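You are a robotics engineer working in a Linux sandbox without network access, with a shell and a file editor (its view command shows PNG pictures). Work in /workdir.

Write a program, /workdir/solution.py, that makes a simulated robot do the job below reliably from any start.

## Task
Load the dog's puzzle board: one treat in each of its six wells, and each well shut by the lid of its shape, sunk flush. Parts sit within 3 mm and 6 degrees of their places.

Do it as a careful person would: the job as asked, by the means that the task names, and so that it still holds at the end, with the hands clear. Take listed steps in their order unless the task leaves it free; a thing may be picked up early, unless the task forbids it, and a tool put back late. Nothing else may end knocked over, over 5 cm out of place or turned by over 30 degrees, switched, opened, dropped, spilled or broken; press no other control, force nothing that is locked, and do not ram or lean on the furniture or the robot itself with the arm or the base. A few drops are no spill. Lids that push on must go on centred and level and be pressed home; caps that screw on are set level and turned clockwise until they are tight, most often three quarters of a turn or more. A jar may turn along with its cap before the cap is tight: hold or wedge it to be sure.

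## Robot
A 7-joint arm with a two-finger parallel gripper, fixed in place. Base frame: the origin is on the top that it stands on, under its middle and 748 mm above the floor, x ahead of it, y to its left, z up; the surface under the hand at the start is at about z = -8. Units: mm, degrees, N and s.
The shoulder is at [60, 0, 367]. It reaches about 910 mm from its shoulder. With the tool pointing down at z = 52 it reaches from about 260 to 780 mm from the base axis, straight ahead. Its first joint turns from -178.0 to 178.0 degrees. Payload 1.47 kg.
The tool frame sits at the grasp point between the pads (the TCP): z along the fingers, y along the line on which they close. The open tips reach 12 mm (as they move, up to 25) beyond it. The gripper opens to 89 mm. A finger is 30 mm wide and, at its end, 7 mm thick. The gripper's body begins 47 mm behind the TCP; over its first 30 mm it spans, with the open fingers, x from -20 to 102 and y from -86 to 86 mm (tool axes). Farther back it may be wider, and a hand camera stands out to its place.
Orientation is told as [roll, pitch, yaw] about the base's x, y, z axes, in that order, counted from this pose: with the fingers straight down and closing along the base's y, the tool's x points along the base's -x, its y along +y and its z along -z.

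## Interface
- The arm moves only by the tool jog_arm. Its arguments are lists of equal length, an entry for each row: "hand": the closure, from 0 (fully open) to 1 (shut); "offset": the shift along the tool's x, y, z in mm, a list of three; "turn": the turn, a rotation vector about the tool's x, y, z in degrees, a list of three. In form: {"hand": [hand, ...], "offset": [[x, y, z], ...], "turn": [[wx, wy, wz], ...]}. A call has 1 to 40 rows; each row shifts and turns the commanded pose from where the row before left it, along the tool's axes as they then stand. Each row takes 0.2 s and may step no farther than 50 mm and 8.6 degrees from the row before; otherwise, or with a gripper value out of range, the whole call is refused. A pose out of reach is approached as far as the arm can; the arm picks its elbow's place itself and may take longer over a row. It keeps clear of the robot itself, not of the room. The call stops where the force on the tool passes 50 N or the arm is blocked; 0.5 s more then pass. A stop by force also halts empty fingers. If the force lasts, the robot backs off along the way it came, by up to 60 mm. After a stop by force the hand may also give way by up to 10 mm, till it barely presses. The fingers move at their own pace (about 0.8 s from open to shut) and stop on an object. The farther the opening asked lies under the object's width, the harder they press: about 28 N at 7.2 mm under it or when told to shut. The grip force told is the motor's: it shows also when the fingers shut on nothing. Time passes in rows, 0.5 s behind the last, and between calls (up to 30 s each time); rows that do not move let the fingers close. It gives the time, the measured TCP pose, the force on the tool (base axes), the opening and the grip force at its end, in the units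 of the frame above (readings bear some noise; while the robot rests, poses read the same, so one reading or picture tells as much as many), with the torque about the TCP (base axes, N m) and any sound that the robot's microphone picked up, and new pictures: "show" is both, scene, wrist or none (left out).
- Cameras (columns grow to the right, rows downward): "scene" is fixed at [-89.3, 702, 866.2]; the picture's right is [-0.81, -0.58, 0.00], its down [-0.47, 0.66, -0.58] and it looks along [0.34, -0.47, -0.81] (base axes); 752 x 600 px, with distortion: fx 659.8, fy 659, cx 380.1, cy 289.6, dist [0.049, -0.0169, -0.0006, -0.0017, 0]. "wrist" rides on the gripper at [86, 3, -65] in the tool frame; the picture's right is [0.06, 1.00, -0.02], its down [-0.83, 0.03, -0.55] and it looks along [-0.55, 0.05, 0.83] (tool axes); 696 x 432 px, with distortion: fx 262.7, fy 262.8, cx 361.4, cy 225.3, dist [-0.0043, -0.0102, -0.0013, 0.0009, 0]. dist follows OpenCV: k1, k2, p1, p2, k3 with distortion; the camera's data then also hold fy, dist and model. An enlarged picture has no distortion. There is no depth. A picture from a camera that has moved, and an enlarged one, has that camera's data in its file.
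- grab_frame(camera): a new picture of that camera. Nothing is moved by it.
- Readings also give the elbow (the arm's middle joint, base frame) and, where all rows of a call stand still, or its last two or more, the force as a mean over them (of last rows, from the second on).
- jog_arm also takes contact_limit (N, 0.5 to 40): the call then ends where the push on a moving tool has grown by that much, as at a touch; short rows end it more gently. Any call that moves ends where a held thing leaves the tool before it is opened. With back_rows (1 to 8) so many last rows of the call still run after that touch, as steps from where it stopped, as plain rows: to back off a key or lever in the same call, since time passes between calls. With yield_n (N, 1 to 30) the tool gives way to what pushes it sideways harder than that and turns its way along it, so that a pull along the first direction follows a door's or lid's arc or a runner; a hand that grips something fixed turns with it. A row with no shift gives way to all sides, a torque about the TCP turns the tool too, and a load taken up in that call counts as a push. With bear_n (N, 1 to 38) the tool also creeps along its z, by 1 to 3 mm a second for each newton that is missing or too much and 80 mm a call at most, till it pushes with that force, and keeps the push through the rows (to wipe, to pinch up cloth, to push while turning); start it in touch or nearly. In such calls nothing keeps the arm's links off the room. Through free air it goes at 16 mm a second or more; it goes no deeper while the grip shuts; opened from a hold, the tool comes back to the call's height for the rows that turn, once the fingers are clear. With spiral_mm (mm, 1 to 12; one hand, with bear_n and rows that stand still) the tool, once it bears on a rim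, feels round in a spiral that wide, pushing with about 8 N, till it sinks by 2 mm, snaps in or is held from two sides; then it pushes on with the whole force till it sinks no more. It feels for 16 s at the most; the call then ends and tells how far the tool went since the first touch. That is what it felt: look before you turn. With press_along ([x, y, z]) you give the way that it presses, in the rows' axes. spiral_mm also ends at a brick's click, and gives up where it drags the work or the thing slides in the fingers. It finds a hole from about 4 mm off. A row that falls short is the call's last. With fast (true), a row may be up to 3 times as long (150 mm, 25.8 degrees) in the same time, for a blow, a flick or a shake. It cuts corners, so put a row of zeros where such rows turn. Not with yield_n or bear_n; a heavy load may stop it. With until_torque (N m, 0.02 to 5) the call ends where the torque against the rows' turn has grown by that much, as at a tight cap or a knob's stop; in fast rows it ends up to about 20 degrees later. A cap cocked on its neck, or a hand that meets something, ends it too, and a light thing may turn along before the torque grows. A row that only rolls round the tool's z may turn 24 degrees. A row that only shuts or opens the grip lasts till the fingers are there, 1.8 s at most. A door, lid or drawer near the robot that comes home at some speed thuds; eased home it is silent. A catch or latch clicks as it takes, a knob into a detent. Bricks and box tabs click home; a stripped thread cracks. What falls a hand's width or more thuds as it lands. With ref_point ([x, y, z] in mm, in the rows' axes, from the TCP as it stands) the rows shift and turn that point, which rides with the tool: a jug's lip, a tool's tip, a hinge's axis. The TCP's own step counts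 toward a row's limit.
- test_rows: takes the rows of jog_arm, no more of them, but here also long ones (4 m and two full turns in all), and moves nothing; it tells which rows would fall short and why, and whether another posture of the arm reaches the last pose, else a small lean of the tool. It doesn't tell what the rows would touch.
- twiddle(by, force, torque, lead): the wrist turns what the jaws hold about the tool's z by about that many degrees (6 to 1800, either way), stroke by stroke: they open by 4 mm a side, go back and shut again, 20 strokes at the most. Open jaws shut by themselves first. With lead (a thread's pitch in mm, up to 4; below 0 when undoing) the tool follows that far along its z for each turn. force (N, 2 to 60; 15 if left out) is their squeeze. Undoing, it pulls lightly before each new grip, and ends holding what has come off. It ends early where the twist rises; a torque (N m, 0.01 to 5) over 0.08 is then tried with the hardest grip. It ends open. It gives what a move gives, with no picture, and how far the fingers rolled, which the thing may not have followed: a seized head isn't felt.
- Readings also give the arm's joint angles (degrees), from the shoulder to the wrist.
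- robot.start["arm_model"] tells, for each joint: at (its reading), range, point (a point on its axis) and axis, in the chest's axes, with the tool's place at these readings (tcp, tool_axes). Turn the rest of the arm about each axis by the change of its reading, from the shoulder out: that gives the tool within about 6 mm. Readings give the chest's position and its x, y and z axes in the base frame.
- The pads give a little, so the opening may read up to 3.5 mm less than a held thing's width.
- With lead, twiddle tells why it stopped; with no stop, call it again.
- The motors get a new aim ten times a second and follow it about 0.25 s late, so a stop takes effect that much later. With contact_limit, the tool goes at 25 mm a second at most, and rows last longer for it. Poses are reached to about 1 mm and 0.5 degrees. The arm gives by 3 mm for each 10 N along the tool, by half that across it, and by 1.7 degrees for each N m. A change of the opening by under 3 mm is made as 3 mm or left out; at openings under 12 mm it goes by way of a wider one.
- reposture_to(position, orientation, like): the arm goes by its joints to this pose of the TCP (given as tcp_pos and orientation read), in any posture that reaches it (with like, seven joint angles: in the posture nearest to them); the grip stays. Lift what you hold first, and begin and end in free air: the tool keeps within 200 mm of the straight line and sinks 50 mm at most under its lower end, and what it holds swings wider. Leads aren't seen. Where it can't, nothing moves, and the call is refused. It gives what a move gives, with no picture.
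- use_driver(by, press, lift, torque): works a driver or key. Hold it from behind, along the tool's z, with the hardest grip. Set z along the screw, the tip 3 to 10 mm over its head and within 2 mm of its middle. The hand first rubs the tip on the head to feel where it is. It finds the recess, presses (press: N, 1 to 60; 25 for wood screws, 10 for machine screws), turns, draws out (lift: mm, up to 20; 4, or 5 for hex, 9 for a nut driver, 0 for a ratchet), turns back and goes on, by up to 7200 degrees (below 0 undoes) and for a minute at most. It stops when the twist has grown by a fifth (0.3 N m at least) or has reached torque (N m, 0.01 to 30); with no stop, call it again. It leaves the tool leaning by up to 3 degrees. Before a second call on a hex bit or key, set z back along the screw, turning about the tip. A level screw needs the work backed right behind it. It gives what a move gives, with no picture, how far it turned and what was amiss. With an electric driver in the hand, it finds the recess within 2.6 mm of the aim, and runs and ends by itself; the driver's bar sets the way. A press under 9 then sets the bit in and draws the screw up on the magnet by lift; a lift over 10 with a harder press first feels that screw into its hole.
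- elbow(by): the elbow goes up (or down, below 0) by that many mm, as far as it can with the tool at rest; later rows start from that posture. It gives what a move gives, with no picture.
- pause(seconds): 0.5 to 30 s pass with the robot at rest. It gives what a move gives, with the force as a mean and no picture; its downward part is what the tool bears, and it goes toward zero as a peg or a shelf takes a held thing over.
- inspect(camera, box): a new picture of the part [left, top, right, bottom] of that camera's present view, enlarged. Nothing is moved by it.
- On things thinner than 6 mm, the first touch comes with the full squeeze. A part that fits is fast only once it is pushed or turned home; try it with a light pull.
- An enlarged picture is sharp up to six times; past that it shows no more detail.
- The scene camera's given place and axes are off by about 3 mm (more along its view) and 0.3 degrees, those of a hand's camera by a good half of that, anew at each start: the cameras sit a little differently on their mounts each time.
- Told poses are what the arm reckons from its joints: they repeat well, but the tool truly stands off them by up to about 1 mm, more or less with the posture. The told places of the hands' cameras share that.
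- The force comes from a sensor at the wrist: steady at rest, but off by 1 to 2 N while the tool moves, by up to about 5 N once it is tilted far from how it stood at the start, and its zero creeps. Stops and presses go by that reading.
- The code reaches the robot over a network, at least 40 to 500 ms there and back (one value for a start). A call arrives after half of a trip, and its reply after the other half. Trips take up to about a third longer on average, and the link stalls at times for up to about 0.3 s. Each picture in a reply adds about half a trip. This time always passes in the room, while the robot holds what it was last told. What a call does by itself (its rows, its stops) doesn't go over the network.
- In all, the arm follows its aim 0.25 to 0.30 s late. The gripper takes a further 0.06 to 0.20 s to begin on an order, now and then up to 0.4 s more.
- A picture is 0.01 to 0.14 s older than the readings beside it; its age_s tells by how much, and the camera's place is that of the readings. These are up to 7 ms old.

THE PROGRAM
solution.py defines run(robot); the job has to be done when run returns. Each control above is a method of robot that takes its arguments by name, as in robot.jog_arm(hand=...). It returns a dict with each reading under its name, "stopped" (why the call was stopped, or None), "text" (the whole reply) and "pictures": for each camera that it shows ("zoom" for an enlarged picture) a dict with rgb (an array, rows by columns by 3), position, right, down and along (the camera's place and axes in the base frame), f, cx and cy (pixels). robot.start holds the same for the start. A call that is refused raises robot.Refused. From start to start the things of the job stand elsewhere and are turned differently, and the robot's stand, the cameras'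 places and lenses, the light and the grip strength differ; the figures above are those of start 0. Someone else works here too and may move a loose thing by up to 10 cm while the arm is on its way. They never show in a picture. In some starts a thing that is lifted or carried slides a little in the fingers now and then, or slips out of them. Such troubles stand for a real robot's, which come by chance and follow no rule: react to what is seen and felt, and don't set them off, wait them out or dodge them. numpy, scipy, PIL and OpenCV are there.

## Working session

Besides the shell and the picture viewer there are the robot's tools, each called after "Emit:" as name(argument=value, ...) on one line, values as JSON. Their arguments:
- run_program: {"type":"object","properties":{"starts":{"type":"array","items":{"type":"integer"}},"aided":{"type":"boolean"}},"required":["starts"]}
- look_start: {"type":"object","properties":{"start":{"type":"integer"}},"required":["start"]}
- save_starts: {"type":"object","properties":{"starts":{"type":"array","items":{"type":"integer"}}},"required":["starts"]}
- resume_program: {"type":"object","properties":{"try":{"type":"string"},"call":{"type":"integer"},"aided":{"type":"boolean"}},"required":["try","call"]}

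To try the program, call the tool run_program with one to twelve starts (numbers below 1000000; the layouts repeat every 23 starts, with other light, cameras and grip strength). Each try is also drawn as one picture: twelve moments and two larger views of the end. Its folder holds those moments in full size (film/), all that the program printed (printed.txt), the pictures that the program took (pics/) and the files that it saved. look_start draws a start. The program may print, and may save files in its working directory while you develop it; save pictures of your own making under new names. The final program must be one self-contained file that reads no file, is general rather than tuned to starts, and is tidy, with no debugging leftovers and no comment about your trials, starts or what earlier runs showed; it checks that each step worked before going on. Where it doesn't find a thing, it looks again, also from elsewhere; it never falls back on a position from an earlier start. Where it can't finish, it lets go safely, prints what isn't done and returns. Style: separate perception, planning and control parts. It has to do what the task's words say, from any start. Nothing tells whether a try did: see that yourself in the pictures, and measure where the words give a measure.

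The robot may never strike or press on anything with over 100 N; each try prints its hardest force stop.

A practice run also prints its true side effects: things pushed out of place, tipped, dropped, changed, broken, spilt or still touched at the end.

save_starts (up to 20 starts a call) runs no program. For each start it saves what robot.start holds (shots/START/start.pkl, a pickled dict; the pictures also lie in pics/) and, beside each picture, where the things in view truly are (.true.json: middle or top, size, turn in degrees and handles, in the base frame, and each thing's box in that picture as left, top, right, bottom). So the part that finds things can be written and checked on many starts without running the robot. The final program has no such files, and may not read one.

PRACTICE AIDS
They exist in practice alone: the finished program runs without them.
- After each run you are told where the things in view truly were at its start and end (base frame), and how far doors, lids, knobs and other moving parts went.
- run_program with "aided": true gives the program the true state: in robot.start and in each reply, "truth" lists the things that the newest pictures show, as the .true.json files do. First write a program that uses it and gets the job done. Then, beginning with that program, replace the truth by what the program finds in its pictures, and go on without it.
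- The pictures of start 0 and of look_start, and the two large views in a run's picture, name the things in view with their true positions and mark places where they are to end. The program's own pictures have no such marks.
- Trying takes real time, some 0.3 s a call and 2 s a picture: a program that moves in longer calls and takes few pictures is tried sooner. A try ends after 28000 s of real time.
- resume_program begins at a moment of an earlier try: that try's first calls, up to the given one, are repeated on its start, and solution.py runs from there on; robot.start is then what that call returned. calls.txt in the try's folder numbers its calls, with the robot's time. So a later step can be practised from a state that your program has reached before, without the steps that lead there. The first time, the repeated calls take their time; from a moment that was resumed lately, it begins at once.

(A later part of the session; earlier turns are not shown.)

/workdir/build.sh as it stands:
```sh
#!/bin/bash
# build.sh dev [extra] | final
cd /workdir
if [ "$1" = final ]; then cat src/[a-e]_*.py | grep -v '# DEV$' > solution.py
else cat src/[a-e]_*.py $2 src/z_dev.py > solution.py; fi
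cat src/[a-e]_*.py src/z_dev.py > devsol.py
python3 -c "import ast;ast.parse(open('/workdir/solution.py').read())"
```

```bash
cd /workdir && sed -n 1,420p src/b_perception.py
```

```text
# ======================================================================================
# Perception
# ======================================================================================

def camera_pose(picture):
    axes = np.array([picture["right"], picture["down"], picture["along"]]).T
    return Pose(picture["position"], Rotation.from_matrix(axes).as_matrix())


def colour_of(rgb):
    """Red over green and green over blue, much the same in light and in shade."""
    return -np.diff(rgb) / (rgb.mean(axis=-1, keepdims=True) + 10)


def slope(profiles, blur):
    """The rise from sample to sample along each profile."""
    return ndimage.gaussian_filter1d(profiles, blur, axis=1, order=1, mode="nearest")


class View:
    """An undistorted picture of the hand's camera, with the parts that the hand hides."""

    def __init__(self, picture, tool, gap, mount_error):
        self.f = picture["f"]
        self.centre = np.array([picture["cx"], picture["cy"]])
        rgb = np.ascontiguousarray(picture["rgb"])
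        self.clear = np.ones(rgb.shape[:2], bool)
        if picture.get("dist") is not None:
            lens = np.array([[self.f, 0, self.centre[0]],
                             [0, picture["fy"], self.centre[1]], [0, 0, 1]])
            distortion = np.array(picture["dist"], float)
            rgb = cv2.undistort(rgb, lens, distortion)
            self.clear = cv2.undistort(np.float32(self.clear), lens, distortion) > 0.99
        self.told = camera_pose(picture)
        self.correct(mount_error)
        self.rgb = np.float32(rgb)
        self.light = np.log(self.rgb.mean(axis=2) + 8)
        self.colour = colour_of(cv2.GaussianBlur(self.rgb, (0, 0), 0.8))
        for ranges in hand_boxes(gap)[:-1]:
            grown = [(min(span) - 1.5, max(span) + 1.5) for span in ranges]
            self.clear &= ~self.cover(tool.apply(box(*grown)))

    def correct(self, mount_error):
        self.camera = self.told @ Pose().nudged(mount_error)

    def in_axes_of(self, frame):
        view = copy.copy(self)
        view.camera = frame.inverse() @ self.camera
        return view

    def project(self, points):
        local = (points - self.camera.pos) @ self.camera.rot
        return self.centre + self.f * local[..., :2] / np.maximum(local[..., 2:], 3.0)

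    def on_plane(self, pixels, z):
        slopes = (pixels - self.centre) / self.f
        rays = np.insert(slopes, 2, 1.0, axis=-1) @ self.camera.rot.T
        return self.camera.pos + rays * (z - self.camera.pos[2]) / rays[..., 2:]

    def pixel_size(self, point):
        return max(100.0, (point - self.camera.pos) @ self.camera.rot[:, 2]) / self.f

    def cover(self, points):
        """The pixels that the convex hull of these points covers."""
        mask = np.zeros(self.clear.shape, np.uint8)
        pixels = np.int32(np.clip(self.project(points), -30000, 30000).round())
        return cv2.fillConvexPoly(mask, cv2.convexHull(pixels), 1) > 0

    def sees(self, points):
        return sample(self.clear, self.project(points)) > 0.99


def sample(image, pixels):
    """An image's values at fractional pixels; zero outside it."""
    grid = np.float32(pixels if pixels.ndim == 3 else pixels.reshape(1, -1, 2))
    values = cv2.remap(np.float32(image), grid, None, cv2.INTER_LINEAR)
    return values.reshape(pixels.shape[:-1] + image.shape[2:])


def level_grid(middle, cells, step):
    offsets = np.arange(-cells, cells + 1) * step
    xs, ys = np.meshgrid(offsets, offsets)
    return middle + np.dstack([xs, ys, np.zeros_like(xs)])


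def depth_inside(mask):
    return cv2.distanceTransform(np.uint8(mask), cv2.DIST_L2, 5)


def commonest_green(colours):
    """The most frequent of those colours that the dull green table can have."""
    counts, *edges = np.histogram2d(*colours.T, bins=40, range=((-0.45, -0.01), (-0.25, 0.45)))
    peak = np.unravel_index(ndimage.gaussian_filter(counts, 1.5).argmax(), counts.shape)
    return np.array([edge[index:index + 2].mean() for edge, index in zip(edges, peak)])


class TopView:
    """A view redrawn as seen from straight above, on a level plane."""

    def __init__(self, view, z, step):
        self.step = step
        cells = int(1.4 * (view.camera.pos[2] - z) / step)
        self.points = level_grid([*view.camera.pos[:2], z], cells, step)
        self.pixels = view.project(self.points)
        self.seen = self.take(view.clear & ~view.cover(box(*STAND_PLATE))) > 0.99
        self.colour, self.light = self.take(view.colour), self.take(view.light)
        self.table_colour = commonest_green(self.colour[self.seen])
        self.table = self.seen & (length(self.colour - self.table_colour) < 0.12)

    def take(self, image):
        return sample(image, self.pixels)

    def at(self, layer, points):
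        return sample(layer, (points - self.points[0, 0])[..., :2] / self.step)


# ---- The board -----------------------------------------------------------------------

def board_template(heading, scale, step):
    """Weights that ask for wood on the board's top, and for none in its wells or around it."""
    local = level_grid(np.zeros(3), int(225 / step), step) @ spin(heading) / scale
    outside = (np.abs(local[..., :2]) - BOARD_HALF).max(axis=-1)
    to_well = length(local[:, :, None] - WELL_PLACES).min(axis=-1)
    top, wells, around = (outside < 0) & (to_well > 33), to_well < 20, abs(outside - 10) < 10
    return np.float32(top / top.sum() - 0.6 * wells / wells.sum() - 0.4 * around / around.sum())


def spot_board(view, z, scales):
    """The board's rough pose and how well it matches there (2 at best)."""
    top = TopView(view, z, 5.0)
    brightest = cv2.morphologyEx(top.light, cv2.MORPH_CLOSE, np.ones((17, 17)))
    redness, yellowness = top.colour[..., 0], top.colour[..., 1]
    outshines_table = top.light > min(np.log(240), np.median(top.light[top.table]) + 0.35)
    wood = ((redness > -0.07) & (redness < 0.45) & (yellowness > -0.02) & (yellowness < 0.6)
            & (top.light > brightest - 0.25) & (~top.table | outshines_table))
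    evidence = np.float32(np.where(wood, 1, -1) * top.seen)
    best = (-np.inf, None)
    for heading, scale in itertools.product(range(0, 180, 4), scales):
        scores = cv2.filter2D(evidence, -1, board_template(heading, scale, top.step),
                              borderType=cv2.BORDER_CONSTANT)
        _, score, _, (column, row) = cv2.minMaxLoc(scores)
        if score > best[0]:
            best = (score, Board(Pose(top.points[row, column], spin(heading)), scale))
    return best


def along_sides(corners, count):
    """Points along a polygon's sides, and the outward normals there."""
    sides = np.roll(corners, -1, axis=0) - corners
    shares = np.linspace(0.0, 1.0, max(1, count // len(corners)) + 2)[1:-1] * 0.86 + 0.07
    points = corners[:, None] + shares[:, None] * sides[:, None]
    normals = np.cross(sides, UP) / length(sides)[:, None]
    return points.reshape(-1, 3), np.repeat(normals, len(shares), axis=0)


def rim_edges(shape, place):
    return along_sides(place.apply(shape.outline(WELL_PLAY, -CHAMFER)), 48)


def board_edges(board):
    """Points on the board's border and open rims, at scale 1, with normals toward the wood."""
    x, y = BOARD_HALF
    border, outward = along_sides(box((-x, x), (-y, y), (-CHAMFER,))[[0, 2, 3, 1]], 120)
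    edges = [(border, -outward)]
    edges += [rim_edges(well.shape, well.place) for well in board.wells if not well.shut]
    return [np.vstack(part) for part in zip(*edges)]


def edge_slopes(view, board, edges, offsets):
    """How fast the light rises per mm across each edge point, and which points are in sight."""
    points, normals = board.pose.apply(edges[0] * board.scale), edges[1] @ board.pose.rot.T
    lines = points[:, None] + offsets[:, None] * normals[:, None]
    sideways = np.cross(normals, UP)[:, None]
    light = np.mean([sample(view.light, view.project(lines + shift * sideways))
                     for shift in (-1.0, -0.5, 0.0, 0.5, 1.0)], axis=0)
    step = offsets[1] - offsets[0]
    slopes = slope(light, 2.0) / step
    in_sight = (view.sees(lines - sideways) & view.sees(lines + sideways)).all(axis=1)
    in_sight &= sample(view.cover(box(*STAND_PLATE)), view.project(points)) == 0
    return lines, slopes * in_sight[:, None], in_sight


def mark_edges(view, board, edges, roam, reach):
    """Where the edge points show: all slide together by up to roam, then each by up to reach."""
    step = max(0.1, reach / 25)
    span = 1.5 * roam + reach
    offsets = np.arange(-span, span + step, step)
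    lines, slopes, in_sight = edge_slopes(view, board, edges, offsets)
    rows = np.arange(len(lines))
    slides = level_grid(np.zeros(3), int(roam / 0.4), 0.4).reshape(-1, 3) @ edges[1].T
    support = np.clip(slopes, 0.0, 0.5)[rows, np.int32((slides + span) / step + 0.5)]
    slide = slides[support.sum(axis=1).argmax()]
    slopes = slopes * (np.abs(offsets - slide[:, None]) <= reach)
    found = slopes.max(axis=1) > 0.06 / max(1.0, reach / 3)
    return found, view.project(lines[rows, slopes.argmax(axis=1)][found]), in_sight.sum()


def fit_board(board, views, leeway, passes, mount_error=None):
    """Fit the board to its edges; leeway is that of x, y, z, heading and scale in percent.

    With mount_error, the error of the camera's mount is fitted too. Gives the board, that
    error, and the share of the edge points in sight that lie where they should.
    """
    edges = board_edges(board)
    values = np.zeros(5)
    if mount_error is not None:
        values, leeway = np.r_[values, mount_error], np.r_[leeway, 3, 3, 4, 0.3, 0.3, 0.3]

    def adjust(values):
        if mount_error is not None:
            for view in views:
                view.correct(values[5:])
        return replace(board, pose=board.pose.nudged(np.r_[values[:3], 0, 0, values[3]]),
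                       scale=board.scale * (1 + values[4] / 100))

    def misses(values):
        trial = adjust(values)
        gaps = []
        for view, (found, pixels, _) in zip(views, marks):
            shown = view.on_plane(pixels, trial.top - CHAMFER * trial.scale)
            local = trial.pose.inverse().apply(shown) / trial.scale
            gaps.append(((local - edges[0][found]) * edges[1][found]).sum(axis=1))
        return np.concatenate(gaps)

    for roam, reach in passes:
        marks = [mark_edges(view, adjust(values), edges, roam, reach) for view in views]
        values = robust_fit(misses, values, leeway, "soft_l1", 0.25)
    in_sight = max(30, sum(count for _, _, count in marks))
    return adjust(values), values[5:], np.sum(np.abs(misses(values)) < 0.8) / in_sight


def robust_fit(misses, start, leeway, loss, tolerance):
    """Least squares on the misses (mm), each value loosely held near zero by its leeway."""
    def residuals(values):
        return np.r_[misses(values), np.repeat(0.15 * values / leeway, 16)]
    return least_squares(residuals, start, loss=loss, f_scale=tolerance, ftol=1e-4,
                         max_nfev=40).x


def name_wells(view, board):
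    """Which shape each of the six wells has, and which way round."""
    def contrast(shape, place):
        _, slopes, in_sight = edge_slopes(view, board, rim_edges(shape, place),
                                          np.arange(-1.5, 1.6, 0.1))
        return np.clip(slopes.max(axis=1), 0.0, 0.25).sum() / max(1, in_sight.sum())

    matches = [[max(((contrast(shape, Pose(pos, spin(angle))), -angle)
                     for angle in (0, 90, 180, 270))) for shape in SHAPES] for pos in WELL_PLACES]
    scores, angles = np.moveaxis(matches, 2, 0)
    return [Well(SHAPES[j], Pose(WELL_PLACES[i], spin(-angles[i, j])))
            for i, j in zip(*linear_sum_assignment(-scores))]


def pocket_shows(view, board, well):
    """Whether the well's pocket is in sight and uncovered: darker within its rim than outside."""
    middles = level_grid(np.zeros(3), 3, 1.0).reshape(-1, 1, 3)
    rings = [board.seat(well).apply((middles + polygon(POCKET_RADIUS + offset)) * board.scale)
             for offset in (-2.0, 2.0)]
    inside, outside = (sample(view.light, view.project(ring)) for ring in rings)
    return view.sees(rings[0]).all() and np.percentile(outside - inside, 25, axis=1).max() > 0.25


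def holds_treat(view, board, well):
    """Whether the well's pocket shows a block with dark gaps beside it; None if unsure."""
    seat = board.seat(well)
    if not pocket_shows(view, board, well):
        note("pocket", well=well.shape.name, contrast=0.33, covered=True)  # DEV
        return None
    middles = level_grid(np.zeros(3), 9, 1.0).reshape(-1, 3)
    across_side = box((6.0, 10.5), range(-4, 5, 2), (0.0,)).reshape(2, -1, 3)
    squares = np.array([[across_side @ spin(heading + side) for side in range(0, 360, 90)]
                        for heading in range(0, 90, 15)])
    points = middles[:, None, None, None, None] + squares
    looks = cv2.GaussianBlur(view.light, (0, 0), 1.0) + 2 * view.colour[..., 0]
    pixels = view.project(seat.apply(points.reshape(len(middles), -1, 3) * board.scale))
    inside, outside = np.moveaxis(sample(looks, pixels).reshape(points.shape[:-1]), 3, 0)
    steps = (inside - outside) * (length(points[:, :, :, 1]) < POCKET_RADIUS - 1.0)
    contrast = np.median(steps.mean(axis=3), axis=2).max()
    note("pocket", well=well.shape.name, contrast=contrast)  # DEV
    return None if 0.29 < contrast < 0.37 else bool(contrast > 0.33)


def is_closed(view, board, well):
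    """Whether the well's pocket is covered by something that lies within the well's rim."""
    _, slopes, in_sight = edge_slopes(view, board, rim_edges(well.shape, well.place),
                                      np.arange(-2.5, 2.5, 0.1))
    rim_shown = np.sum(np.abs(slopes).max(axis=1) > 0.08) / max(20, in_sight.sum())
    note("closed", well=well.shape.name, agreement=rim_shown)  # DEV
    return rim_shown > 0.75 and not pocket_shows(view, board, well)


# ---- Loose things --------------------------------------------------------------------

@dataclass(eq=False)
class Spot:
    """A patch of colour that looks like a lid or a treat."""
    is_lid: bool
    pos: np.ndarray


def board_pixels(view, board, searched):
    """The pixels of the board and the lids in it; if it is searched, not those of strays on it."""
    whole = view.cover(board.corners((0.0, BOARD_HEIGHT), grown=6.0))
    if searched:
        wells = [well for well in board.wells if not well.shut]
        pockets = [board.seat(well).apply(polygon(POCKET_RADIUS + 3.0))
                   for well in wells if pocket_shows(view, board, well)]
        mouths = [board.mouth(well).apply(well.shape.outline(2.5) * board.scale) for well in wells]
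        rest = view.clear.copy()
        for outlines, spread in ((pockets, 0.45), (mouths, 0.15), ([board.corners()], 0.17)):
            zone = rest & np.any([view.cover(outline) for outline in outlines], axis=0)
            woody = zone & (length(view.colour - (0.2, 0.25)) < 0.35)
            if woody.any():
                wood = np.median(view.colour[woody], axis=0)
                whole[zone] = length(view.colour[zone] - wood) < spread
            rest &= ~zone
    for well in board.wells:
        if well.shut:
            whole |= shut_lid_pixels(view, board, well, searched)
    return whole


def shut_lid_pixels(view, board, well, searched):
    """The pixels of a well's lid; if the board is searched, only those of its knob's hue."""
    def hue(colour):
        return np.degrees(np.arctan2(colour[..., 1], colour[..., 0]))

    seat = board.seat(well)
    rings = [well.shape.outline(4.0, LID_THICKNESS), polygon(15.0, z=LID_HEIGHT + 3)]
    pixels = view.cover(seat.apply(np.vstack(rings) * board.scale))
    if not searched:
        return pixels
    knob = view.project(seat.apply(polygon(6.0, z=LID_HEIGHT) * board.scale))
    own = hue(np.median(sample(view.colour, knob), axis=0))
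    return ndimage.binary_dilation(pixels & (np.abs(wrapped(hue(view.colour) - own)) < 14),
                                   iterations=3)


def in_pocket(view, pixel, board):
    return any(apart(view.on_plane(pixel, seat.pos[2]), seat.pos) < 0.8 * POCKET_RADIUS
               for seat in map(board.seat, board.wells))


def blobs(top, mask, least, most):
    """The cells at the middles of a mask's blobs of a radius in this range, the widest first."""
    girth = cv2.GaussianBlur(depth_inside(mask) * top.step, (0, 0), 1.0)
    window = np.ones((2 * int(9 / top.step) + 1,) * 2)
    peaks = np.argwhere((girth > least) & (girth < most) & (girth == cv2.dilate(girth, window)))
    return sorted(map(tuple, peaks), key=lambda cell: -girth[cell])


def find_spots(view, top, board, searched, on_edge):
    """The lids (broad and vivid) and treats (small and brown) that a top view shows."""
    shown = top.seen & (top.light > np.log(24))
    if board is not None:
        shown &= top.take(board_pixels(view, board, searched)) < 0.5
    paleness = np.interp(top.light, np.log([200, 240]), [1.0, 0.65])
    vivid = (shown & (length(top.colour - top.table_colour) > 0.19 * paleness)
             & (length(top.colour) > 0.26 * paleness))
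    vivid |= ndimage.binary_fill_holes(vivid) & ~top.table
    disc = cv2.getStructuringElement(cv2.MORPH_ELLIPSE, (2 * int(18 / top.step) + 1,) * 2)
    redness = np.ascontiguousarray(top.colour[..., 0])
    excess = cv2.morphologyEx(redness, cv2.MORPH_TOPHAT, disc)
    ruddy = shown & (redness > 0.1) & (excess > 0.05 + 0.3 * cv2.dilate(excess, disc))
    spots = []
    for is_lid, cells in ((True, blobs(top, vivid, 8.5 if on_edge else 15.5, 40)),
                          (False, blobs(top, ruddy, 4.5, 15))):
        for cell in cells:
            pos = top.points[cell]
            red, yellow = np.median(top.at(top.colour, pos + polygon(4.0)), axis=0)
            likely = is_lid or (0.17 < red < 0.95 and -0.08 < yellow < 0.6)
            if searched and board.covers(view.on_plane(top.pixels[cell], board.top)):
                dark = top.light[cell] < top.at(top.light, pos + polygon(24.0)).max() - 0.35
                likely &= is_lid or (dark and not in_pocket(view, top.pixels[cell], board))
                pos = view.on_plane(top.pixels[cell], board.top + 10.0)
            if likely and all(apart(pos, spot.pos) > (44 if spot.is_lid else 15) for spot in spots):
                spots.append(Spot(is_lid, pos))
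    return spots


class TableMap:
    """Where loose things and bare table were last seen."""

    STEP = 5.0

    def __init__(self):
        self.spots = []
        self.on_board = False  # whether something may have fallen onto the board
        self.on_edge = False   # whether a lid may lean somewhere, and look slim from above
        self.cells = level_grid(np.zeros(3), 220, self.STEP)
        self.green = self.ground = np.zeros(self.cells.shape[:2], bool)

    def update(self, view, board):
        """Take in a wide view; gives the spots that it shows."""
        z = 12.0 + (0.0 if board is None else board.foot)
        height = view.camera.pos[2] - z
        top = TopView(view, z, height / 250)
        self.update_ground(top, board)

        def in_sight(spot):
            around = spot.pos + polygon(22.0 if spot.is_lid else 10.0)
            return (apart(spot.pos, view.camera.pos) < 1.1 * height
                    and top.at(top.seen, around).min() > 0.5)

        def outdated(old):
            if any(new.is_lid == old.is_lid and apart(new.pos, old.pos) < 20 for new in fresh):
                return True
            return in_sight(old) and not (board and board.hides(old.pos, view.camera.pos))

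        fresh = [spot for spot in find_spots(view, top, board, self.on_board, self.on_edge)
                 if in_sight(spot) and self.surrounds(spot) and apart(spot.pos, SHOULDER) < 920]
        self.spots = fresh + [old for old in self.spots if not outdated(old)]
        return fresh

    def update_ground(self, top, board):
        """The ground is the largest connected stretch of green, together with the board."""
        self.green = np.where(top.at(top.seen, self.cells) > 0.99,
                              top.at(top.table, self.cells) > 0.3, self.green)
        ground = depth_inside(self.green) * self.STEP > 6.0
        if board is not None:
```

```bash
cd /workdir && sed -n 420,550p src/b_perception.py; sed -n 618,710p src/b_perception.py; cat src/d_control.py; cat tb.py
```

```text
        if board is not None:
            ground |= board.covers(self.cells, margin=45.0)
        parts, _ = ndimage.label(ground)
        self.ground = parts == 1 + np.bincount(parts.ravel(), minlength=2)[1:].argmax()

    def surrounds(self, spot):
        radii = range(40, 110 if spot.is_lid else 200, 8)
        rays = spot.pos + np.array([polygon(radius) for radius in radii]) - self.cells[0, 0]
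        return sample(self.ground, rays[..., :2] / self.STEP).max(axis=0).mean() > 0.6

    def of_kind(self, is_lid):
        return [spot for spot in self.spots if spot.is_lid == is_lid]

    def is_table(self, place):
        return self.ground[apart(self.cells, place) < 200].mean() > 0.5

    def free_places(self, radius):
        free = depth_inside(self.green & self.ground) * self.STEP > radius
        return self.cells[::3, ::3][free[::3, ::3]]


def trace_lid(view, middle):
    """The outline (pixels) and colour of the lid whose bulk lies about this point."""
    looks = np.dstack([view.colour, 0.15 * cv2.GaussianBlur(view.light, (0, 0), 0.8)])
    rings = [middle + np.vstack([polygon(radius) for radius in radii])
             for radii in ((5.0, 10.0, 15.0), (54.0, 60.0))]
    inner, outer = (view.project(points[view.sees(points)]) for points in rings)
    if len(inner) < 5 or len(outer) < 10:
        raise Setback("the thing is out of sight")
    own = np.median(sample(looks, inner), axis=0)
    others = np.unique(np.round(sample(looks, outer) / 0.08), axis=0) * 0.08
    others = others[length(others - own) > 0.3 * length(own[:2])]
    to_own = length(looks - own)
    mask = view.clear & (to_own < 0.7 * length(own[:2]))
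    for other in others:
        mask[mask] = to_own[mask] < length(looks[mask] - other)
    mask = cv2.morphologyEx(np.uint8(mask), cv2.MORPH_OPEN, np.ones((3, 3)))
    contours = cv2.findContours(mask, cv2.RETR_EXTERNAL, cv2.CHAIN_APPROX_NONE)[0]
    hits = [sum(cv2.pointPolygonTest(contour, tuple(pixel), False) > 0 for pixel in inner)
            if len(contour) > 40 else 0 for contour in contours]
    if max(hits, default=0) < 0.3 * len(inner):
        raise Setback("nothing stands out where the thing should be")
    rough = contours[int(np.argmax(hits))][:, 0].astype(float)
    tangents = ndimage.gaussian_filter1d(rough, 3.0, axis=0, order=1, mode="wrap")
    normals = tangents[:, ::-1] * (1, -1) / (length(tangents)[:, None] + 1e-9)
    lines = rough[:, None] + np.arange(-4.0, 4.1, 0.25)[:, None] * normals[:, None]
    slopes = length(slope(np.diff(sample(view.rgb, lines)), 3.0))
    outline = lines[np.arange(len(lines)), slopes.argmax(axis=1)]
    outline = outline[(sample(view.clear, lines) > 0.99).all(axis=1)]
    if len(outline) < 20:
        raise Setback("too little of the thing shows")
    return outline[::max(1, len(outline) // 150)], own[:2]


def hull_sides(corners):
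    """The start, run and outward normal of each side of the convex hull of these pixels."""
    hull = corners[cv2.convexHull(np.float32(corners), returnPoints=False)[:, 0]]
    sides = np.roll(hull, -1, axis=0) - hull
    return hull, sides, sides[:, ::-1] * (1, -1) / (length(sides)[:, None] + 1e-9)


def beyond_solid(view, solid, pose, pixels):
    """How many mm the pixels lie outside a solid's silhouette; below zero inside it."""
    hulls = [hull_sides(view.project(pose.apply(part))) for part in solid]
    gaps = [(pixels @ normals.T - (starts * normals).sum(axis=1)).max(axis=1)
            for starts, _, normals in hulls]
    return np.min(gaps, axis=0) * view.pixel_size(pose.pos)


def silhouette(view, solid, pose):
    """Pixels along the part of a solid's silhouette that is in sight, and the normals there."""
    spacing = 0.8 / view.pixel_size(pose.pos)
    marks = []
    for part in solid:
        starts, sides, normals = hull_sides(view.project(pose.apply(part)))
        ends = np.r_[0.0, np.cumsum(length(sides))]
        places = np.interp(np.arange(0.0, ends[-1] - 0.1, spacing), ends, np.arange(len(ends)))
        index = np.int32(places)
        marks.append(np.c_[starts[index] + sides[index] * (places % 1)[:, None], normals[index]])
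    pixels, normals = np.hsplit(np.vstack(marks), 2)
    shown = ((beyond_solid(view, solid, pose, pixels) > -0.1)
             & (sample(view.clear, pixels + 4 * normals) > 0.99)
             & (sample(view.clear, pixels - 4 * normals) > 0.99))
    return pixels[shown], normals[shown]


def snap(view, thing, reach):
    """The colour edges within reach (mm) of a thing's silhouette, and how many were sought."""
    pixels, normals = silhouette(view, thing.solid, thing.pose)
    if len(pixels) < 12:
        raise Setback("the thing is out of sight")
    span = reach / view.pixel_size(thing.pose.pos) + 3.0
    lines = pixels[:, None] + np.arange(-span, span, 0.5)[:, None] * normals[:, None]
    slopes = length(slope(np.diff(sample(view.rgb, lines)), 2.0))
    unlike = length(sample(view.colour, lines) - thing.colour)
    unlike[sample(view.clear, lines) < 0.99] = np.nan
    leaving = np.nan_to_num(unlike[:, 12:] - unlike[:, :-12])
    scores = slopes[:, 6:-6] * np.clip(leaving - 0.08, 0.0, 0.5)
    edges = lines[np.arange(len(lines)), scores.argmax(axis=1) + 6]
    return edges[scores.max(axis=1) > 0], len(pixels)


def fit_solid(solid, sightings, guess, leeway):
    """The pose at which a solid has the outlines seen, and its misfit in mm."""
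    def misses(change):
        pose = guess.nudged(change)
        return np.concatenate([beyond_solid(view, solid, pose, outline)
                               for view, outline in sightings])

    change = robust_fit(misses, np.zeros(6), leeway, "soft_l1", 1.0)
    change = robust_fit(misses, change, leeway, "cauchy", 0.3)
    return guess.nudged(change), np.minimum(np.abs(misses(change)), 3.0).mean()


def follow(thing, view, leeway, reaches, sightings=()):
    """The thing as a view shows it near its known pose, and the share of its outline that fits."""
    guess = thing.pose
    for reach in reaches:
        outline, sought = snap(view, thing, reach)
        if len(outline) < 10:
            return thing, 0.0
        pose, _ = fit_solid(thing.solid, [*sightings, (view, outline)], guess, leeway)
        thing = replace(thing, pose=pose)
    return thing, np.sum(np.abs(beyond_solid(view, thing.solid, pose, outline)) < 0.7) / sought


FLAT = (50, 50, 1, 0.3, 0.3, 200)  # the leeway of a thing that lies flat on a known ground
ASKEW = (50, 50, 30, 40, 40, 200)


def find_square(view, middle, scale):

def pin_down(thing, sighting, view):
    """The thing's pose from an earlier sighting together with a view from another side."""
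    tilt = (5.0 if thing.shape else 0.3) + thing.pose.tilt
    fits = [follow(thing, view, (20, 20, 20, tilt, tilt, 50), reaches, [sighting])
            for reaches in ((2.5, 1.2), (9.0, 3.0, 1.2))]
    thing, agreement = fits[np.argmax([agreement - length(fit.pose.pos - thing.pose.pos) / 50
                                       for fit, agreement in fits])]
    note("pin", thing, agreement=agreement)  # DEV
    if agreement < (0.5 if thing.shape else 0.42):
        raise Setback("the thing no longer lies as it was seen")
    return thing if thing.pose.tilt > 3.5 else replace(thing, pose=thing.pose.levelled())


# ---- Held things ---------------------------------------------------------------------

EDGE_STEP = 0.1
SLIDE = np.array([4.0, 0.7, 4.0, 4.0, 6.0, 6.0])  # the usual size of a slide, in tool axes


def slid(held, change):
    """A held thing shifted by change[:3] and turned by change[3:] about where it is gripped."""
    pivot = Pose(UP * (KNOB_GRIP_HEIGHT if held.shape else 0.75 * TREAT_HEIGHT) * held.scale)
    return replace(held, pose=(held.pose @ pivot).nudged(change) @ pivot.inverse())


def edge_strengths(view, thing, pixels, normals, offsets):
    """How much like the thing's edge (0 to 1) it looks at offsets (mm) out from the pixels."""
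    across = normals[:, None] / view.pixel_size(thing.pose.pos)
    lines = pixels[:, None] + offsets[:, None] * across
    rgb = np.mean([sample(view.rgb, lines + shift * across[..., ::-1] * (1, -1))
                   for shift in np.linspace(-0.8, 0.8, 7)], axis=0)
    slopes = length(slope(np.log(rgb + 12), 2.5)) / EDGE_STEP
    leaving = slope(length(colour_of(rgb) - thing.colour), 5.0) / EDGE_STEP
    peaks = ((slopes == ndimage.maximum_filter1d(slopes, 11))
             & (ndimage.minimum_filter1d(sample(view.clear, lines), 15) > 0.99))
    return peaks * np.interp(slopes, (0.08, 0.24), (0, 1)) * np.interp(leaving, (0, 0.12), (0.5, 1))


def gather_edges(view, held, offsets):
    """Points on a held thing's outline, then on its plate's top edge within that outline.

    Gives the edge strengths across each point and how far a slide in each axis moves it.
    """
    for part in (held, replace(held, sunk=True)):
        pixels, normals = silhouette(view, part.solid, part.pose)
        if part.sunk:
            inner = beyond_solid(view, held.solid, held.pose, pixels) < -1.0
            pixels, normals = pixels[inner], normals[inner]
        if len(pixels) >= 12:
            gaps = np.array([beyond_solid(view, part.solid, slid(part, change).pose, pixels)
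                             for change in 0.1 * np.eye(7, 6)])
            yield edge_strengths(view, held, pixels, normals, offsets), (gaps[6] - gaps[:6]).T / 0.1
        elif not part.sunk:
            raise Setback("the held thing is out of sight")


def likeliest_slide(view, held, slide, reach):
    """A better slide than the one given, and the share of the outline that then fits.

    Many scattered trials each settle on the edges nearest to them; the best supported wins.
    """
    offsets = np.arange(-reach, reach, EDGE_STEP)
    edges = list(gather_edges(view, slid(held, slide), offsets))
    strengths, rates = map(np.concatenate, zip(*edges))
    _, nearest = ndimage.distance_transform_edt(strengths < 0.15, (1e4, 1), False, True)
    rows, stiffness = np.arange(len(rates)), SLIDE ** -2.0
    trials = np.random.default_rng(0).normal(0, np.linspace(0, SLIDE * reach / 8, 600))
    for tolerance in (2.0, 2.0, 1.5, 1.0, 1.0, 0.7, 0.5, 0.5, 0.5):
        expected = trials @ rates.T
        found = nearest[rows, np.searchsorted(offsets[:-1], expected)]
        support = strengths[rows, found] / (1 + ((offsets[found] - expected) / tolerance) ** 2) ** 2
        pull = (support * offsets[found]) @ rates - stiffness * slide
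        trials = np.linalg.solve((support[:, None] * rates.T) @ rates + np.diag(stiffness),
                                 pull[..., None])[..., 0]
    best = np.argmax(support.mean(axis=1) - 0.003 * (slide + trials) ** 2 @ stiffness)
    return slide + trials[best], np.mean(support[best, :len(edges[0][0])] > 0.1)


def find_in_hand(view, tool, held):
    """A held thing as it sits now; it may have slid, or swung between the pads."""
    slide = np.zeros(6)
    for reach in (14.0, 8.0, 2.0):
        slide, agreement = likeliest_slide(view.in_axes_of(tool), held, slide, reach)
    note("held", replace(held, pose=tool @ slid(held, slide).pose), agreement=agreement, change=slide)  # DEV
    if agreement < (0.7 if held.shape else 0.4) or (held.shape and length(slide[3:5]) > 18):
        raise Setback("the held thing is hard to make out")
    return slid(held, slide)


# ======================================================================================
# Control
# ======================================================================================

class Arm:
    """Moves the hand along poses and keeps the newest readings."""

    READING_ZERO = np.diag([-1.0, 1.0, -1.0])

    def __init__(self, robot):
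        self.robot = robot
        self.gap = FULL_GAP
        self.aim = None
        self.read(robot.start)
        self.goal = self.aim  # where the hand was last sent; the aim is how far that got

    def read(self, reply):
        angles = Rotation.from_euler("xyz", reply["orientation"], degrees=True)
        self.pose = Pose(reply["tcp_pos"], angles.as_matrix() @ self.READING_ZERO)
        self.opening = reply["opening"]
        self.joints = reply["joint angles"]
        self.elbow = np.array(reply["elbow"])
        if self.aim is None or not self.is_at(self.aim, 2.0, 0.8):
            self.aim = self.pose

    def is_at(self, goal, distance, angle):
        return (length(self.pose.pos - goal.pos) < distance
                and length(turn_of(self.pose.rot.T @ goal.rot)) < angle)

    def jog(self, poses, stride=45.0, **options):
        """Go through the poses, stride mm to a row; tells whether something stopped the hand."""
        self.goal, rows = poses[-1], []
        for goal in poses:
            start = rows[-1] if rows else self.aim
            shift, turn = goal.pos - start.pos, turn_of(goal.rot @ start.rot.T)
            count = int(max(length(shift) / stride, length(turn) / 8.4)) + 1
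            rows += [start.nudged(np.r_[shift, turn] * (i + 1) / count) for i in range(count)]
        for first in range(0, len(rows), 40):
            batch = rows[first:first + 40]
            steps = [a.inverse() @ b for a, b in itertools.pairwise([self.aim] + batch)]
            reply = self.robot.jog_arm(
                hand=[float(1 - self.gap / FULL_GAP)] * len(steps),
                offset=[step.pos.tolist() for step in steps],
                turn=[turn_of(step.rot).tolist() for step in steps], **options)
            self.aim = None if reply["stopped"] else batch[-1]
            self.read(reply)
            if reply["stopped"]:
                return True
        return False

    def move(self, *poses):
        """Go through free air, and make sure of having arrived."""
        if self.jog(poses) or not self.is_at(poses[-1], 6.0, 3.0):
            raise Setback("the arm did not get where it was sent")

    def feel(self, goal, force, stride=0.8):
        """Go slowly toward goal; tells whether the hand touched something on the way."""
        return self.jog([goal], stride, contact_limit=force)

    def steered_to(self, goal):
        """The aim that makes up for how far the hand stands off its present aim."""
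        return self.aim.nudged(np.r_[goal.pos - self.pose.pos, turn_of(goal.rot @ self.pose.rot.T)])

    def line_up(self, goal):
        """Go the last few mm down to a pose, correcting the aim till the hand is right over it."""
        for height in (2.0, 1.0, 0.0):
            self.jog([self.steered_to(goal.raised(height))])
            note("line up", err=self.pose.pos - goal.pos, turn=turn_of(self.pose.rot @ goal.rot.T))  # DEV
            if apart(self.pose.pos, goal.pos) < 0.4:
                break

    def rise(self, height):
        self.jog([self.aim.raised(height)])

    def set_gap(self, gap):
        self.gap = np.clip(gap, 0.0, FULL_GAP)
        self.jog([self.aim])

    def raise_elbow(self):
        """Swing the elbow back up if it has sagged to one side."""
        sag = arm_joints(self.pose)[1] - self.elbow
        if length(sag) > 100:
            self.read(self.robot.elbow(by=float(max(sag[2], 0.0) + 10.0)))
            note("elbow", before=sag, after=arm_joints(self.pose)[1] - self.elbow, joints=self.joints)  # DEV

    def is_contorted(self):
        return max(abs(self.joints[2]), abs(self.joints[4])) > 70 or abs(twist(self.pose)) >= 155

    def is_wound_up(self):
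        """Whether the shoulder or the wrist has swung so far round that it may meet its stop."""
        shoulder, upper_arm, forearm = np.abs(self.joints[0:5:2])
        return (shoulder > 125 and upper_arm > 80) or forearm > 105

    def straighten(self, goal):
        """Take a pose high in free air, with the elbow over the line from shoulder to hand."""
        angles = Rotation.from_matrix(goal.rot @ self.READING_ZERO).as_euler("xyz", degrees=True)
        try:
            reply = self.robot.reposture_to(
                position=goal.pos.tolist(), orientation=angles.tolist(),
                like=[float(bearing(goal.pos - SHOULDER)), 25, 0, 80, 0, 75, 0])
        except self.robot.Refused:
            self.jog([goal])
        else:
            self.aim = goal
            self.read(reply)


class Eye:
    """Takes wide and enlarged views with the hand's camera."""

    def __init__(self, robot, arm):
        self.robot, self.arm = robot, arm
        self.lens = robot.start["pictures"]["wrist"]
        self.mount = arm.pose.inverse() @ camera_pose(self.lens)
        self.mount_error = np.zeros(6)

    def view_of(self, picture):
        return View(picture, self.arm.pose, self.arm.opening, self.mount_error)

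    def wide(self):
        return self.view_of(self.robot.grab_frame(camera="wrist")["pictures"]["wrist"])

    def close(self, points):
        """An enlarged view that takes in these points as far as the camera sees them."""
        local = (self.arm.pose @ self.mount).inverse().apply(points)
        pixels = (self.lens["f"] * local[:, :2] / np.maximum(local[:, 2:], 3.0)
                  + (self.lens["cx"], self.lens["cy"]))
        pixels = np.clip(pixels, 0, self.lens["rgb"].shape[1::-1])
        if np.ptp(pixels, axis=0).min() < 16:
            raise Setback("the place is out of the camera's view")
        frame = [int(value) for value in (*pixels.min(axis=0), *pixels.max(axis=0))]
        return self.view_of(self.robot.inspect(camera="wrist", box=frame)["pictures"]["zoom"])


"""Bench of the treat close-ups: tb.py module [step]"""
import sys,pickle,importlib,time,numpy as np
M=importlib.import_module(sys.argv[1]); globals().update({k:v for k,v in vars(M).items() if not k.startswith('__')})
N=[]
M.note=lambda tag,obj=None,**kw: N.append((tag,kw))
D=pickle.load(open('treats.pkl','rb'))[::int(sys.argv[2]) if len(sys.argv)>2 else 1]; rng=np.random.default_rng(1); R=[]; t0=time.time()
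mk=lambda s: View(dict(s[0],rgb=cv2.imdecode(s[0]['rgb'],cv2.IMREAD_UNCHANGED)),Pose(s[1],s[2]),s[3],np.array(s[4],float))
for d in D:
    B=Board(Pose(d['B'][0],spin(d['B'][1])),d['B'][2],[]); T=d['truth']; c=np.array(T['centre']); N.clear()
    spot=Spot(False,np.r_[c[:2]+rng.normal(0,1.5,2),B.ground(c)+12]); e1=e2=np.full(4,np.nan)
    err=lambda t: np.r_[t.pose.apply(UP*TREAT_HEIGHT/2*t.scale)-c, 0 if T['tilt']==90 else wrapped(4*(t.pose.heading-T['yaw']))/4]
    try:
        th,s=recognise(mk(d['first']),spot,B,*([[]] if sys.argv[1]=='oldsol' else [])); e1=err(th)
        if d['second']: e2=err(pin_down(th,s,mk(d['second'])))
        why=''
    except Setback as e: why=str(e)
    a1=[k['agreement'] for t,k in N if t=='recognise']; a2=[k['agreement'] for t,k in N if t=='pin']; cs=[k['contrast'] for t,k in N if t=='square']
    R.append(np.r_[e1,e2,a1[0] if a1 else np.nan,a2[0] if a2 else np.nan,cs[0] if cs else np.nan])
    if why or abs(e1[:2]).max()>2.2 or abs(e2[:3]).max()>2.2 or abs(e2[3])>5 or min(a1+a2)<.6: print(d['run'],d['i'],'tilt',T['tilt'],e1.round(1),e2.round(1),np.round(a1+a2+cs,2),why)
R=np.array(R); print('rms',np.sqrt(np.nanmean(R[:,:8]**2,0)).round(2),'pct',np.nanpercentile(R[:,8:],[0,2,10,50],axis=0).T.round(2).tolist(),round((time.time()-t0)/len(D),2),'s')
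```

```bash
cd /workdir && cat drop_extra.py && cat brief.py && ./build.sh dev drop_extra.py && wc -l solution.py
```

```text
_rng = np.random.default_rng(5)
_travel = Job.travel
_dropped = {"last": None, "n": 0}
P_LID, P_TREAT, MOST = 0.6, 0.5, 7
def _drop_travel(self, goal, gap=None):
    global _rng
    if _dropped["last"] is None:
        _rng = np.random.default_rng(int(self.robot.start["pictures"]["wrist"]["rgb"].sum()))
        _dropped["last"] = 0
    if self.held is not None and self.board.covers(goal.pos, 60) and apart(goal.pos, self.arm.pose.pos) > 100:
        lid = self.held.shape is not None
        if _rng.random() < (P_LID if lid else P_TREAT) and _dropped["n"] < (MOST if lid else 3):
            route = plan_route(self.space(), self.arm.aim, goal)
            rows = [self.arm.aim]
            for g in route:
                a = rows[-1]; sh, tu = g.pos - a.pos, turn_of(g.rot @ a.rot.T); n = int(max(length(sh) / 45, length(tu) / 8.4)) + 1
                rows += [a.nudged(np.r_[sh, tu] * (i + 1) / n) for i in range(n)]
            route = rows[1:]
            near = [i for i, p in enumerate(route) if self.board.covers(p.pos, 40)] or [len(route) - 1]
            cut = max(1, int(_rng.choice(near)) - 1)
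            steps = [a.inverse() @ b for a, b in itertools.pairwise([self.arm.aim] + route[:cut + 3])][:40]
            hand = [1 - (self.arm.gap if i < cut else self.held.width + 8) / FULL_GAP for i in range(len(steps))]
            r = self.robot.jog_arm(hand=[float(h) for h in hand], offset=[s.pos.tolist() for s in steps], turn=[turn_of(s.rot).tolist() for s in steps], show="both")
            self.arm.aim = None; self.arm.read(r); _dropped["n"] += 1
            nm = self.held.shape.name if lid else "dog treat"
            c = [t for t in r["truth"] if t["name"].startswith(nm)]
            t = min(c, key=lambda t: apart(t["centre"], route[cut].pos), default=None)
            note("DROPPED " + nm, local=None if t is None else self.board.pose.inverse().apply(t["centre"]).round(), tilt=t and t["tilt"])
            self.arm.set_gap(self.arm.gap)
            self.check_hold()
    _travel(self, goal, gap)
Job.travel = _drop_travel
"""Summarise notes: only what is unusual."""
import sys,re,glob,numpy as np
def vec(s,k):
    m=re.search(re.escape(k)+r'\[([^\]]*)\]',s); return np.array(m.group(1).split(),float) if m else None
def num(s,k):
    m=re.search(re.escape(k)+r'(-?[\d.]+)',s); return float(m.group(1)) if m else None
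for f in [] if __name__!="__main__" else sorted(glob.glob(f'runs/{int(sys.argv[1]):03d}_start{sys.argv[2] if len(sys.argv)>2 else "*"}/notes.txt')):
    print('==',f); el=0
    for s in open(f):
        s=s.rstrip(); tag=s.split('] ',1)[-1].split(' ')[0] if s.startswith('[') else ''
        a=num(s,'agreement='); e=vec(s,'ERR '); show=True
        if tag in('map','survey','line','early','calibrate'): show=False
        elif tag=='elbow': show=False; el+=1
        elif tag=='spot_board': show=num(s,'score=')<1.5
        elif tag=='find_board': show=a<.85
        elif tag=='recognise': show=a<.8 or (e is not None and abs(e[:2]).max()>2.5) or 0<num(s,'next=')<num(s,'misfit=')+.5
        elif tag=='pin': show=a<.7 or (e is not None and abs(e).max()>2.5) or num(s,'tilt=')>3
        elif tag=='held': show=a<.8 or (e is not None and abs(e).max()>2.5) or abs(vec(s,'change=')).max()>2.5
        elif tag=='sight_well': show=a<.8 or abs(vec(s,'change=')).max()>2
        elif tag=='drop': show=abs(vec(s,'err=')).max()>2.5
        elif tag=='pocket': show=.25<num(s,'contrast=')<.45 and 'covered' not in s
        elif tag=='lowered': show=num(s,'force=')>8 or vec(s,'err=')[2]>1.2
        elif tag=='closed': show=a<.83
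        elif tag=='flush': show=abs(num(s,'proud='))>1
        elif tag=='sits': show=a<.7 or abs(vec(s,'off=')).max()>1.5 or abs(vec(s,'turn=')).max()>3
        if show and not s.startswith(('cpu','Done')): print(re.sub(r' +',' ',s)[:230])

2052 solution.py
```

Emit:
run_program(starts=[14,12,3,8], aided=true)

```text
start 14: the program ran to its end; ended at 722 s after 366 calls; force stops 0; side effects: none; picture: runs/038_start14/film.png
truly, at the start (base frame, mm): dog puzzle board middle [572.0, 69.0, 12.0], turned 149.0 degrees; dog treat middle [304.0, -133.0, 6.0], turned -67.0 degrees; round lid middle [626.0, 335.0, 10.0], turned -165.0 degrees; dog treat middle [324.0, -162.0, 6.0], turned 17.0 degrees; triangular lid middle [392.0, 289.0, 10.0], turned 120.0 degrees; dog treat middle [294.0, -205.0, 6.0], turned 129.0 degrees; square lid middle [444.0, 375.0, 10.0], turned -89.0 degrees; dog treat middle [384.0, -99.0, 6.0], turned 163.0 degrees; oval lid middle [686.0, 212.0, 10.0], turned 150.0 degrees; dog treat middle [368.0, -150.0, 6.0], turned -170.0 degrees; hexagonal lid middle [540.0, 288.0, 10.0], turned 62.0 degrees; dog treat middle [372.0, -216.0, 6.0], turned -145.0 degrees; pentagonal lid middle [820.0, 251.0, 10.0], turned -138.0 degrees
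truly, at the end (base frame, mm): dog puzzle board middle [572.0, 69.0, 12.0], turned 149.0 degrees; round lid middle [675.0, 60.0, 38.0], turned 162.0 degrees; triangular lid middle [592.0, 117.0, 38.0], turned 29.0 degrees; square lid middle [519.0, 157.0, 39.0], turned -122.0 degrees; oval lid middle [628.0, -18.0, 39.0], turned 148.0 degrees; hexagonal lid middle [548.0, 31.0, 38.0], turned 28.0 degrees; pentagonal lid middle [472.0, 76.0, 39.0], turned -140.0 degrees; treat tray middle [336.0, -172.0, 0.0], turned -94.0 degrees
Setback: the fingers are empty.
Setback: the fingers are empty.
Setback: the fingers are empty.
Setback: the fingers are empty.
Setback: the fingers are empty.
Done: each of the six wells holds a treat and is shut by its lid.
cpu 76s

start 12: the program ran to its end; ended at 798 s after 416 calls; force stops 0; side effects: none; picture: runs/038_start12/film.png
truly, at the start (base frame, mm): dog puzzle board middle [449.0, -138.0, 11.0], turned -30.0 degrees; dog treat middle [147.0, -253.0, 5.0], turned 61.0 degrees; round lid middle [576.0, 170.0, 9.0], turned 94.0 degrees; dog treat middle [116.0, -274.0, 5.0], turned 101.0 degrees; triangular lid middle [441.0, 203.0, 9.0], turned 134.0 degrees; dog treat middle [67.0, -353.0, 5.0], turned -170.0 degrees; square lid middle [321.0, 302.0, 9.0], turned -116.0 degrees; dog treat middle [180.0, -257.0, 5.0], turned 147.0 degrees; oval lid middle [541.0, 95.0, 9.0], turned 101.0 degrees; dog treat middle [151.0, -330.0, 5.0], turned -93.0 degrees; hexagonal lid middle [428.0, 94.0, 9.0], turned 151.0 degrees; dog treat middle [119.0, -380.0, 5.0], turned -60.0 degrees; pentagonal lid middle [530.0, 284.0, 9.0], turned -142.0 degrees; treat tray middle [127.0, -306.0, -1.0],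 turned -122.0 degrees
truly, at the end (base frame, mm): dog puzzle board middle [449.0, -138.0, 11.0], turned -30.0 degrees; round lid middle [348.0, -133.0, 38.0], turned 51.0 degrees; triangular lid middle [417.0, -179.0, 38.0], turned 91.0 degrees; square lid middle [506.0, -224.0, 38.0], turned 150.0 degrees; oval lid middle [393.0, -53.0, 38.0], turned 150.0 degrees; hexagonal lid middle [472.0, -99.0, 38.0], turned -150.0 degrees; pentagonal lid middle [551.0, -147.0, 38.0], turned -173.0 degrees; treat tray middle [127.0, -306.0, -1.0], turned -122.0 degrees
Setback: the fingers are empty.
Setback: the fingers are empty.
Setback: the fingers are empty.
Setback: the fingers are empty.
Setback: the thing no longer lies as it was seen.
Setback: the fingers are empty.
Setback: the fingers are empty.
Done: each of the six wells holds a treat and is shut by its lid.
cpu 64s

start 3: the program ran to its end; ended at 856 s after 428 calls; force stops 0; side effects: none; picture: runs/038_start3/film.png
truly, at the start (base frame, mm): dog puzzle board middle [399.0, 25.0, 9.0], turned -111.0 degrees; dog treat middle [218.0, -245.0, 3.0], turned -3.0 degrees; round lid middle [571.0, 392.0, 7.0], turned -104.0 degrees; dog treat middle [202.0, -302.0, 3.0], turned 19.0 degrees; triangular lid middle [301.0, 343.0, 7.0], turned 17.0 degrees; dog treat middle [170.0, -321.0, 3.0], turned 20.0 degrees; square lid middle [776.0, 246.0, 7.0], turned -95.0 degrees; dog treat middle [260.0, -243.0, 3.0], turned -70.0 degrees; oval lid middle [647.0, 164.0, 7.0], turned 161.0 degrees; dog treat middle [244.0, -285.0, 3.0], turned 75.0 degrees; hexagonal lid middle [463.0, 210.0, 7.0], turned -84.0 degrees; dog treat middle [202.0, -353.0, 3.0], turned -33.0 degrees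; pentagonal lid middle [280.0, 257.0, 7.0], turned -106.0 degrees; treat tray middle [222.0, -293.0, -3.0], turned -122.0 degrees
truly, at the end (base frame, mm): dog puzzle board middle [399.0, 25.0, 9.0], turned -111.0 degrees; round lid middle [390.0, 128.0, 36.0], turned -163.0 degrees; triangular lid middle [355.0, 52.0, 36.0], turned 9.0 degrees; square lid middle [323.0, -43.0, 36.0], turned 159.0 degrees; oval lid middle [476.0, 95.0, 36.0], turned -111.0 degrees; hexagonal lid middle [442.0, 9.0, 36.0], turned -111.0 degrees; pentagonal lid middle [411.0, -75.0, 36.0], turned -39.0 degrees
Setback: the fingers are empty.
Setback: the fingers are empty.
Setback: the fingers are empty.
Setback: the fingers are empty.
Setback: the fingers are empty.
Setback: the arm did not get where it was sent.
Setback: the fingers are empty.
Setback: the fingers are empty.
Done: each of the six wells holds a treat and is shut by its lid.
cpu 81s

start 8: the program ran to its end; ended at 769 s after 398 calls; force stops 0; side effects: none; picture: runs/038_start8/film.png
truly, at the start (base frame, mm): dog puzzle board middle [155.0, 348.0, 18.0], turned -54.0 degrees; dog treat middle [318.0, 170.0, 11.0], turned 101.0 degrees; round lid middle [-118.0, 581.0, 16.0], turned 106.0 degrees; dog treat middle [357.0, 96.0, 11.0], turned 119.0 degrees; triangular lid middle [279.0, 731.0, 16.0], turned -17.0 degrees; dog treat middle [395.0, 60.0, 11.0], turned -4.0 degrees; square lid middle [43.0, 546.0, 16.0], turned 3.0 degrees; dog treat middle [385.0, 164.0, 11.0], turned 133.0 degrees; oval lid middle [-110.0, 464.0, 16.0], turned 66.0 degrees; dog treat middle [425.0, 116.0, 11.0], turned 81.0 degrees; hexagonal lid middle [-140.0, 284.0, 16.0], turned 64.0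 degrees; dog treat middle [430.0, 71.0, 11.0], turned 78.0 degrees; pentagonal lid middle [107.0, 648.0, 16.0], turned -119.0 degrees
truly, at the end (base frame, mm): dog puzzle board middle [155.0, 348.0, 18.0], turned -54.0 degrees; round lid middle [53.0, 399.0, 47.0], turned 113.0 degrees; triangular lid middle [123.0, 325.0, 47.0], turned -54.0 degrees; square lid middle [175.0, 236.0, 47.0], turned -54.0 degrees; oval lid middle [136.0, 460.0, 47.0], turned 127.0 degrees; hexagonal lid middle [195.0, 379.0, 47.0], turned 6.0 degrees; pentagonal lid middle [258.0, 295.0, 47.0], turned -126.0 degrees; treat tray middle [387.0, 121.0, 4.0], turned -70.0 degrees
Setback: the fingers are empty.
Setback: the fingers are empty.
Setback: the fingers are empty.
Setback: the fingers are empty.
Setback: the fingers are empty.
Setback: the fingers are empty.
Setback: the fingers are empty.
Done: each of the six wells holds a treat and is shut by its lid.
cpu 61s
```

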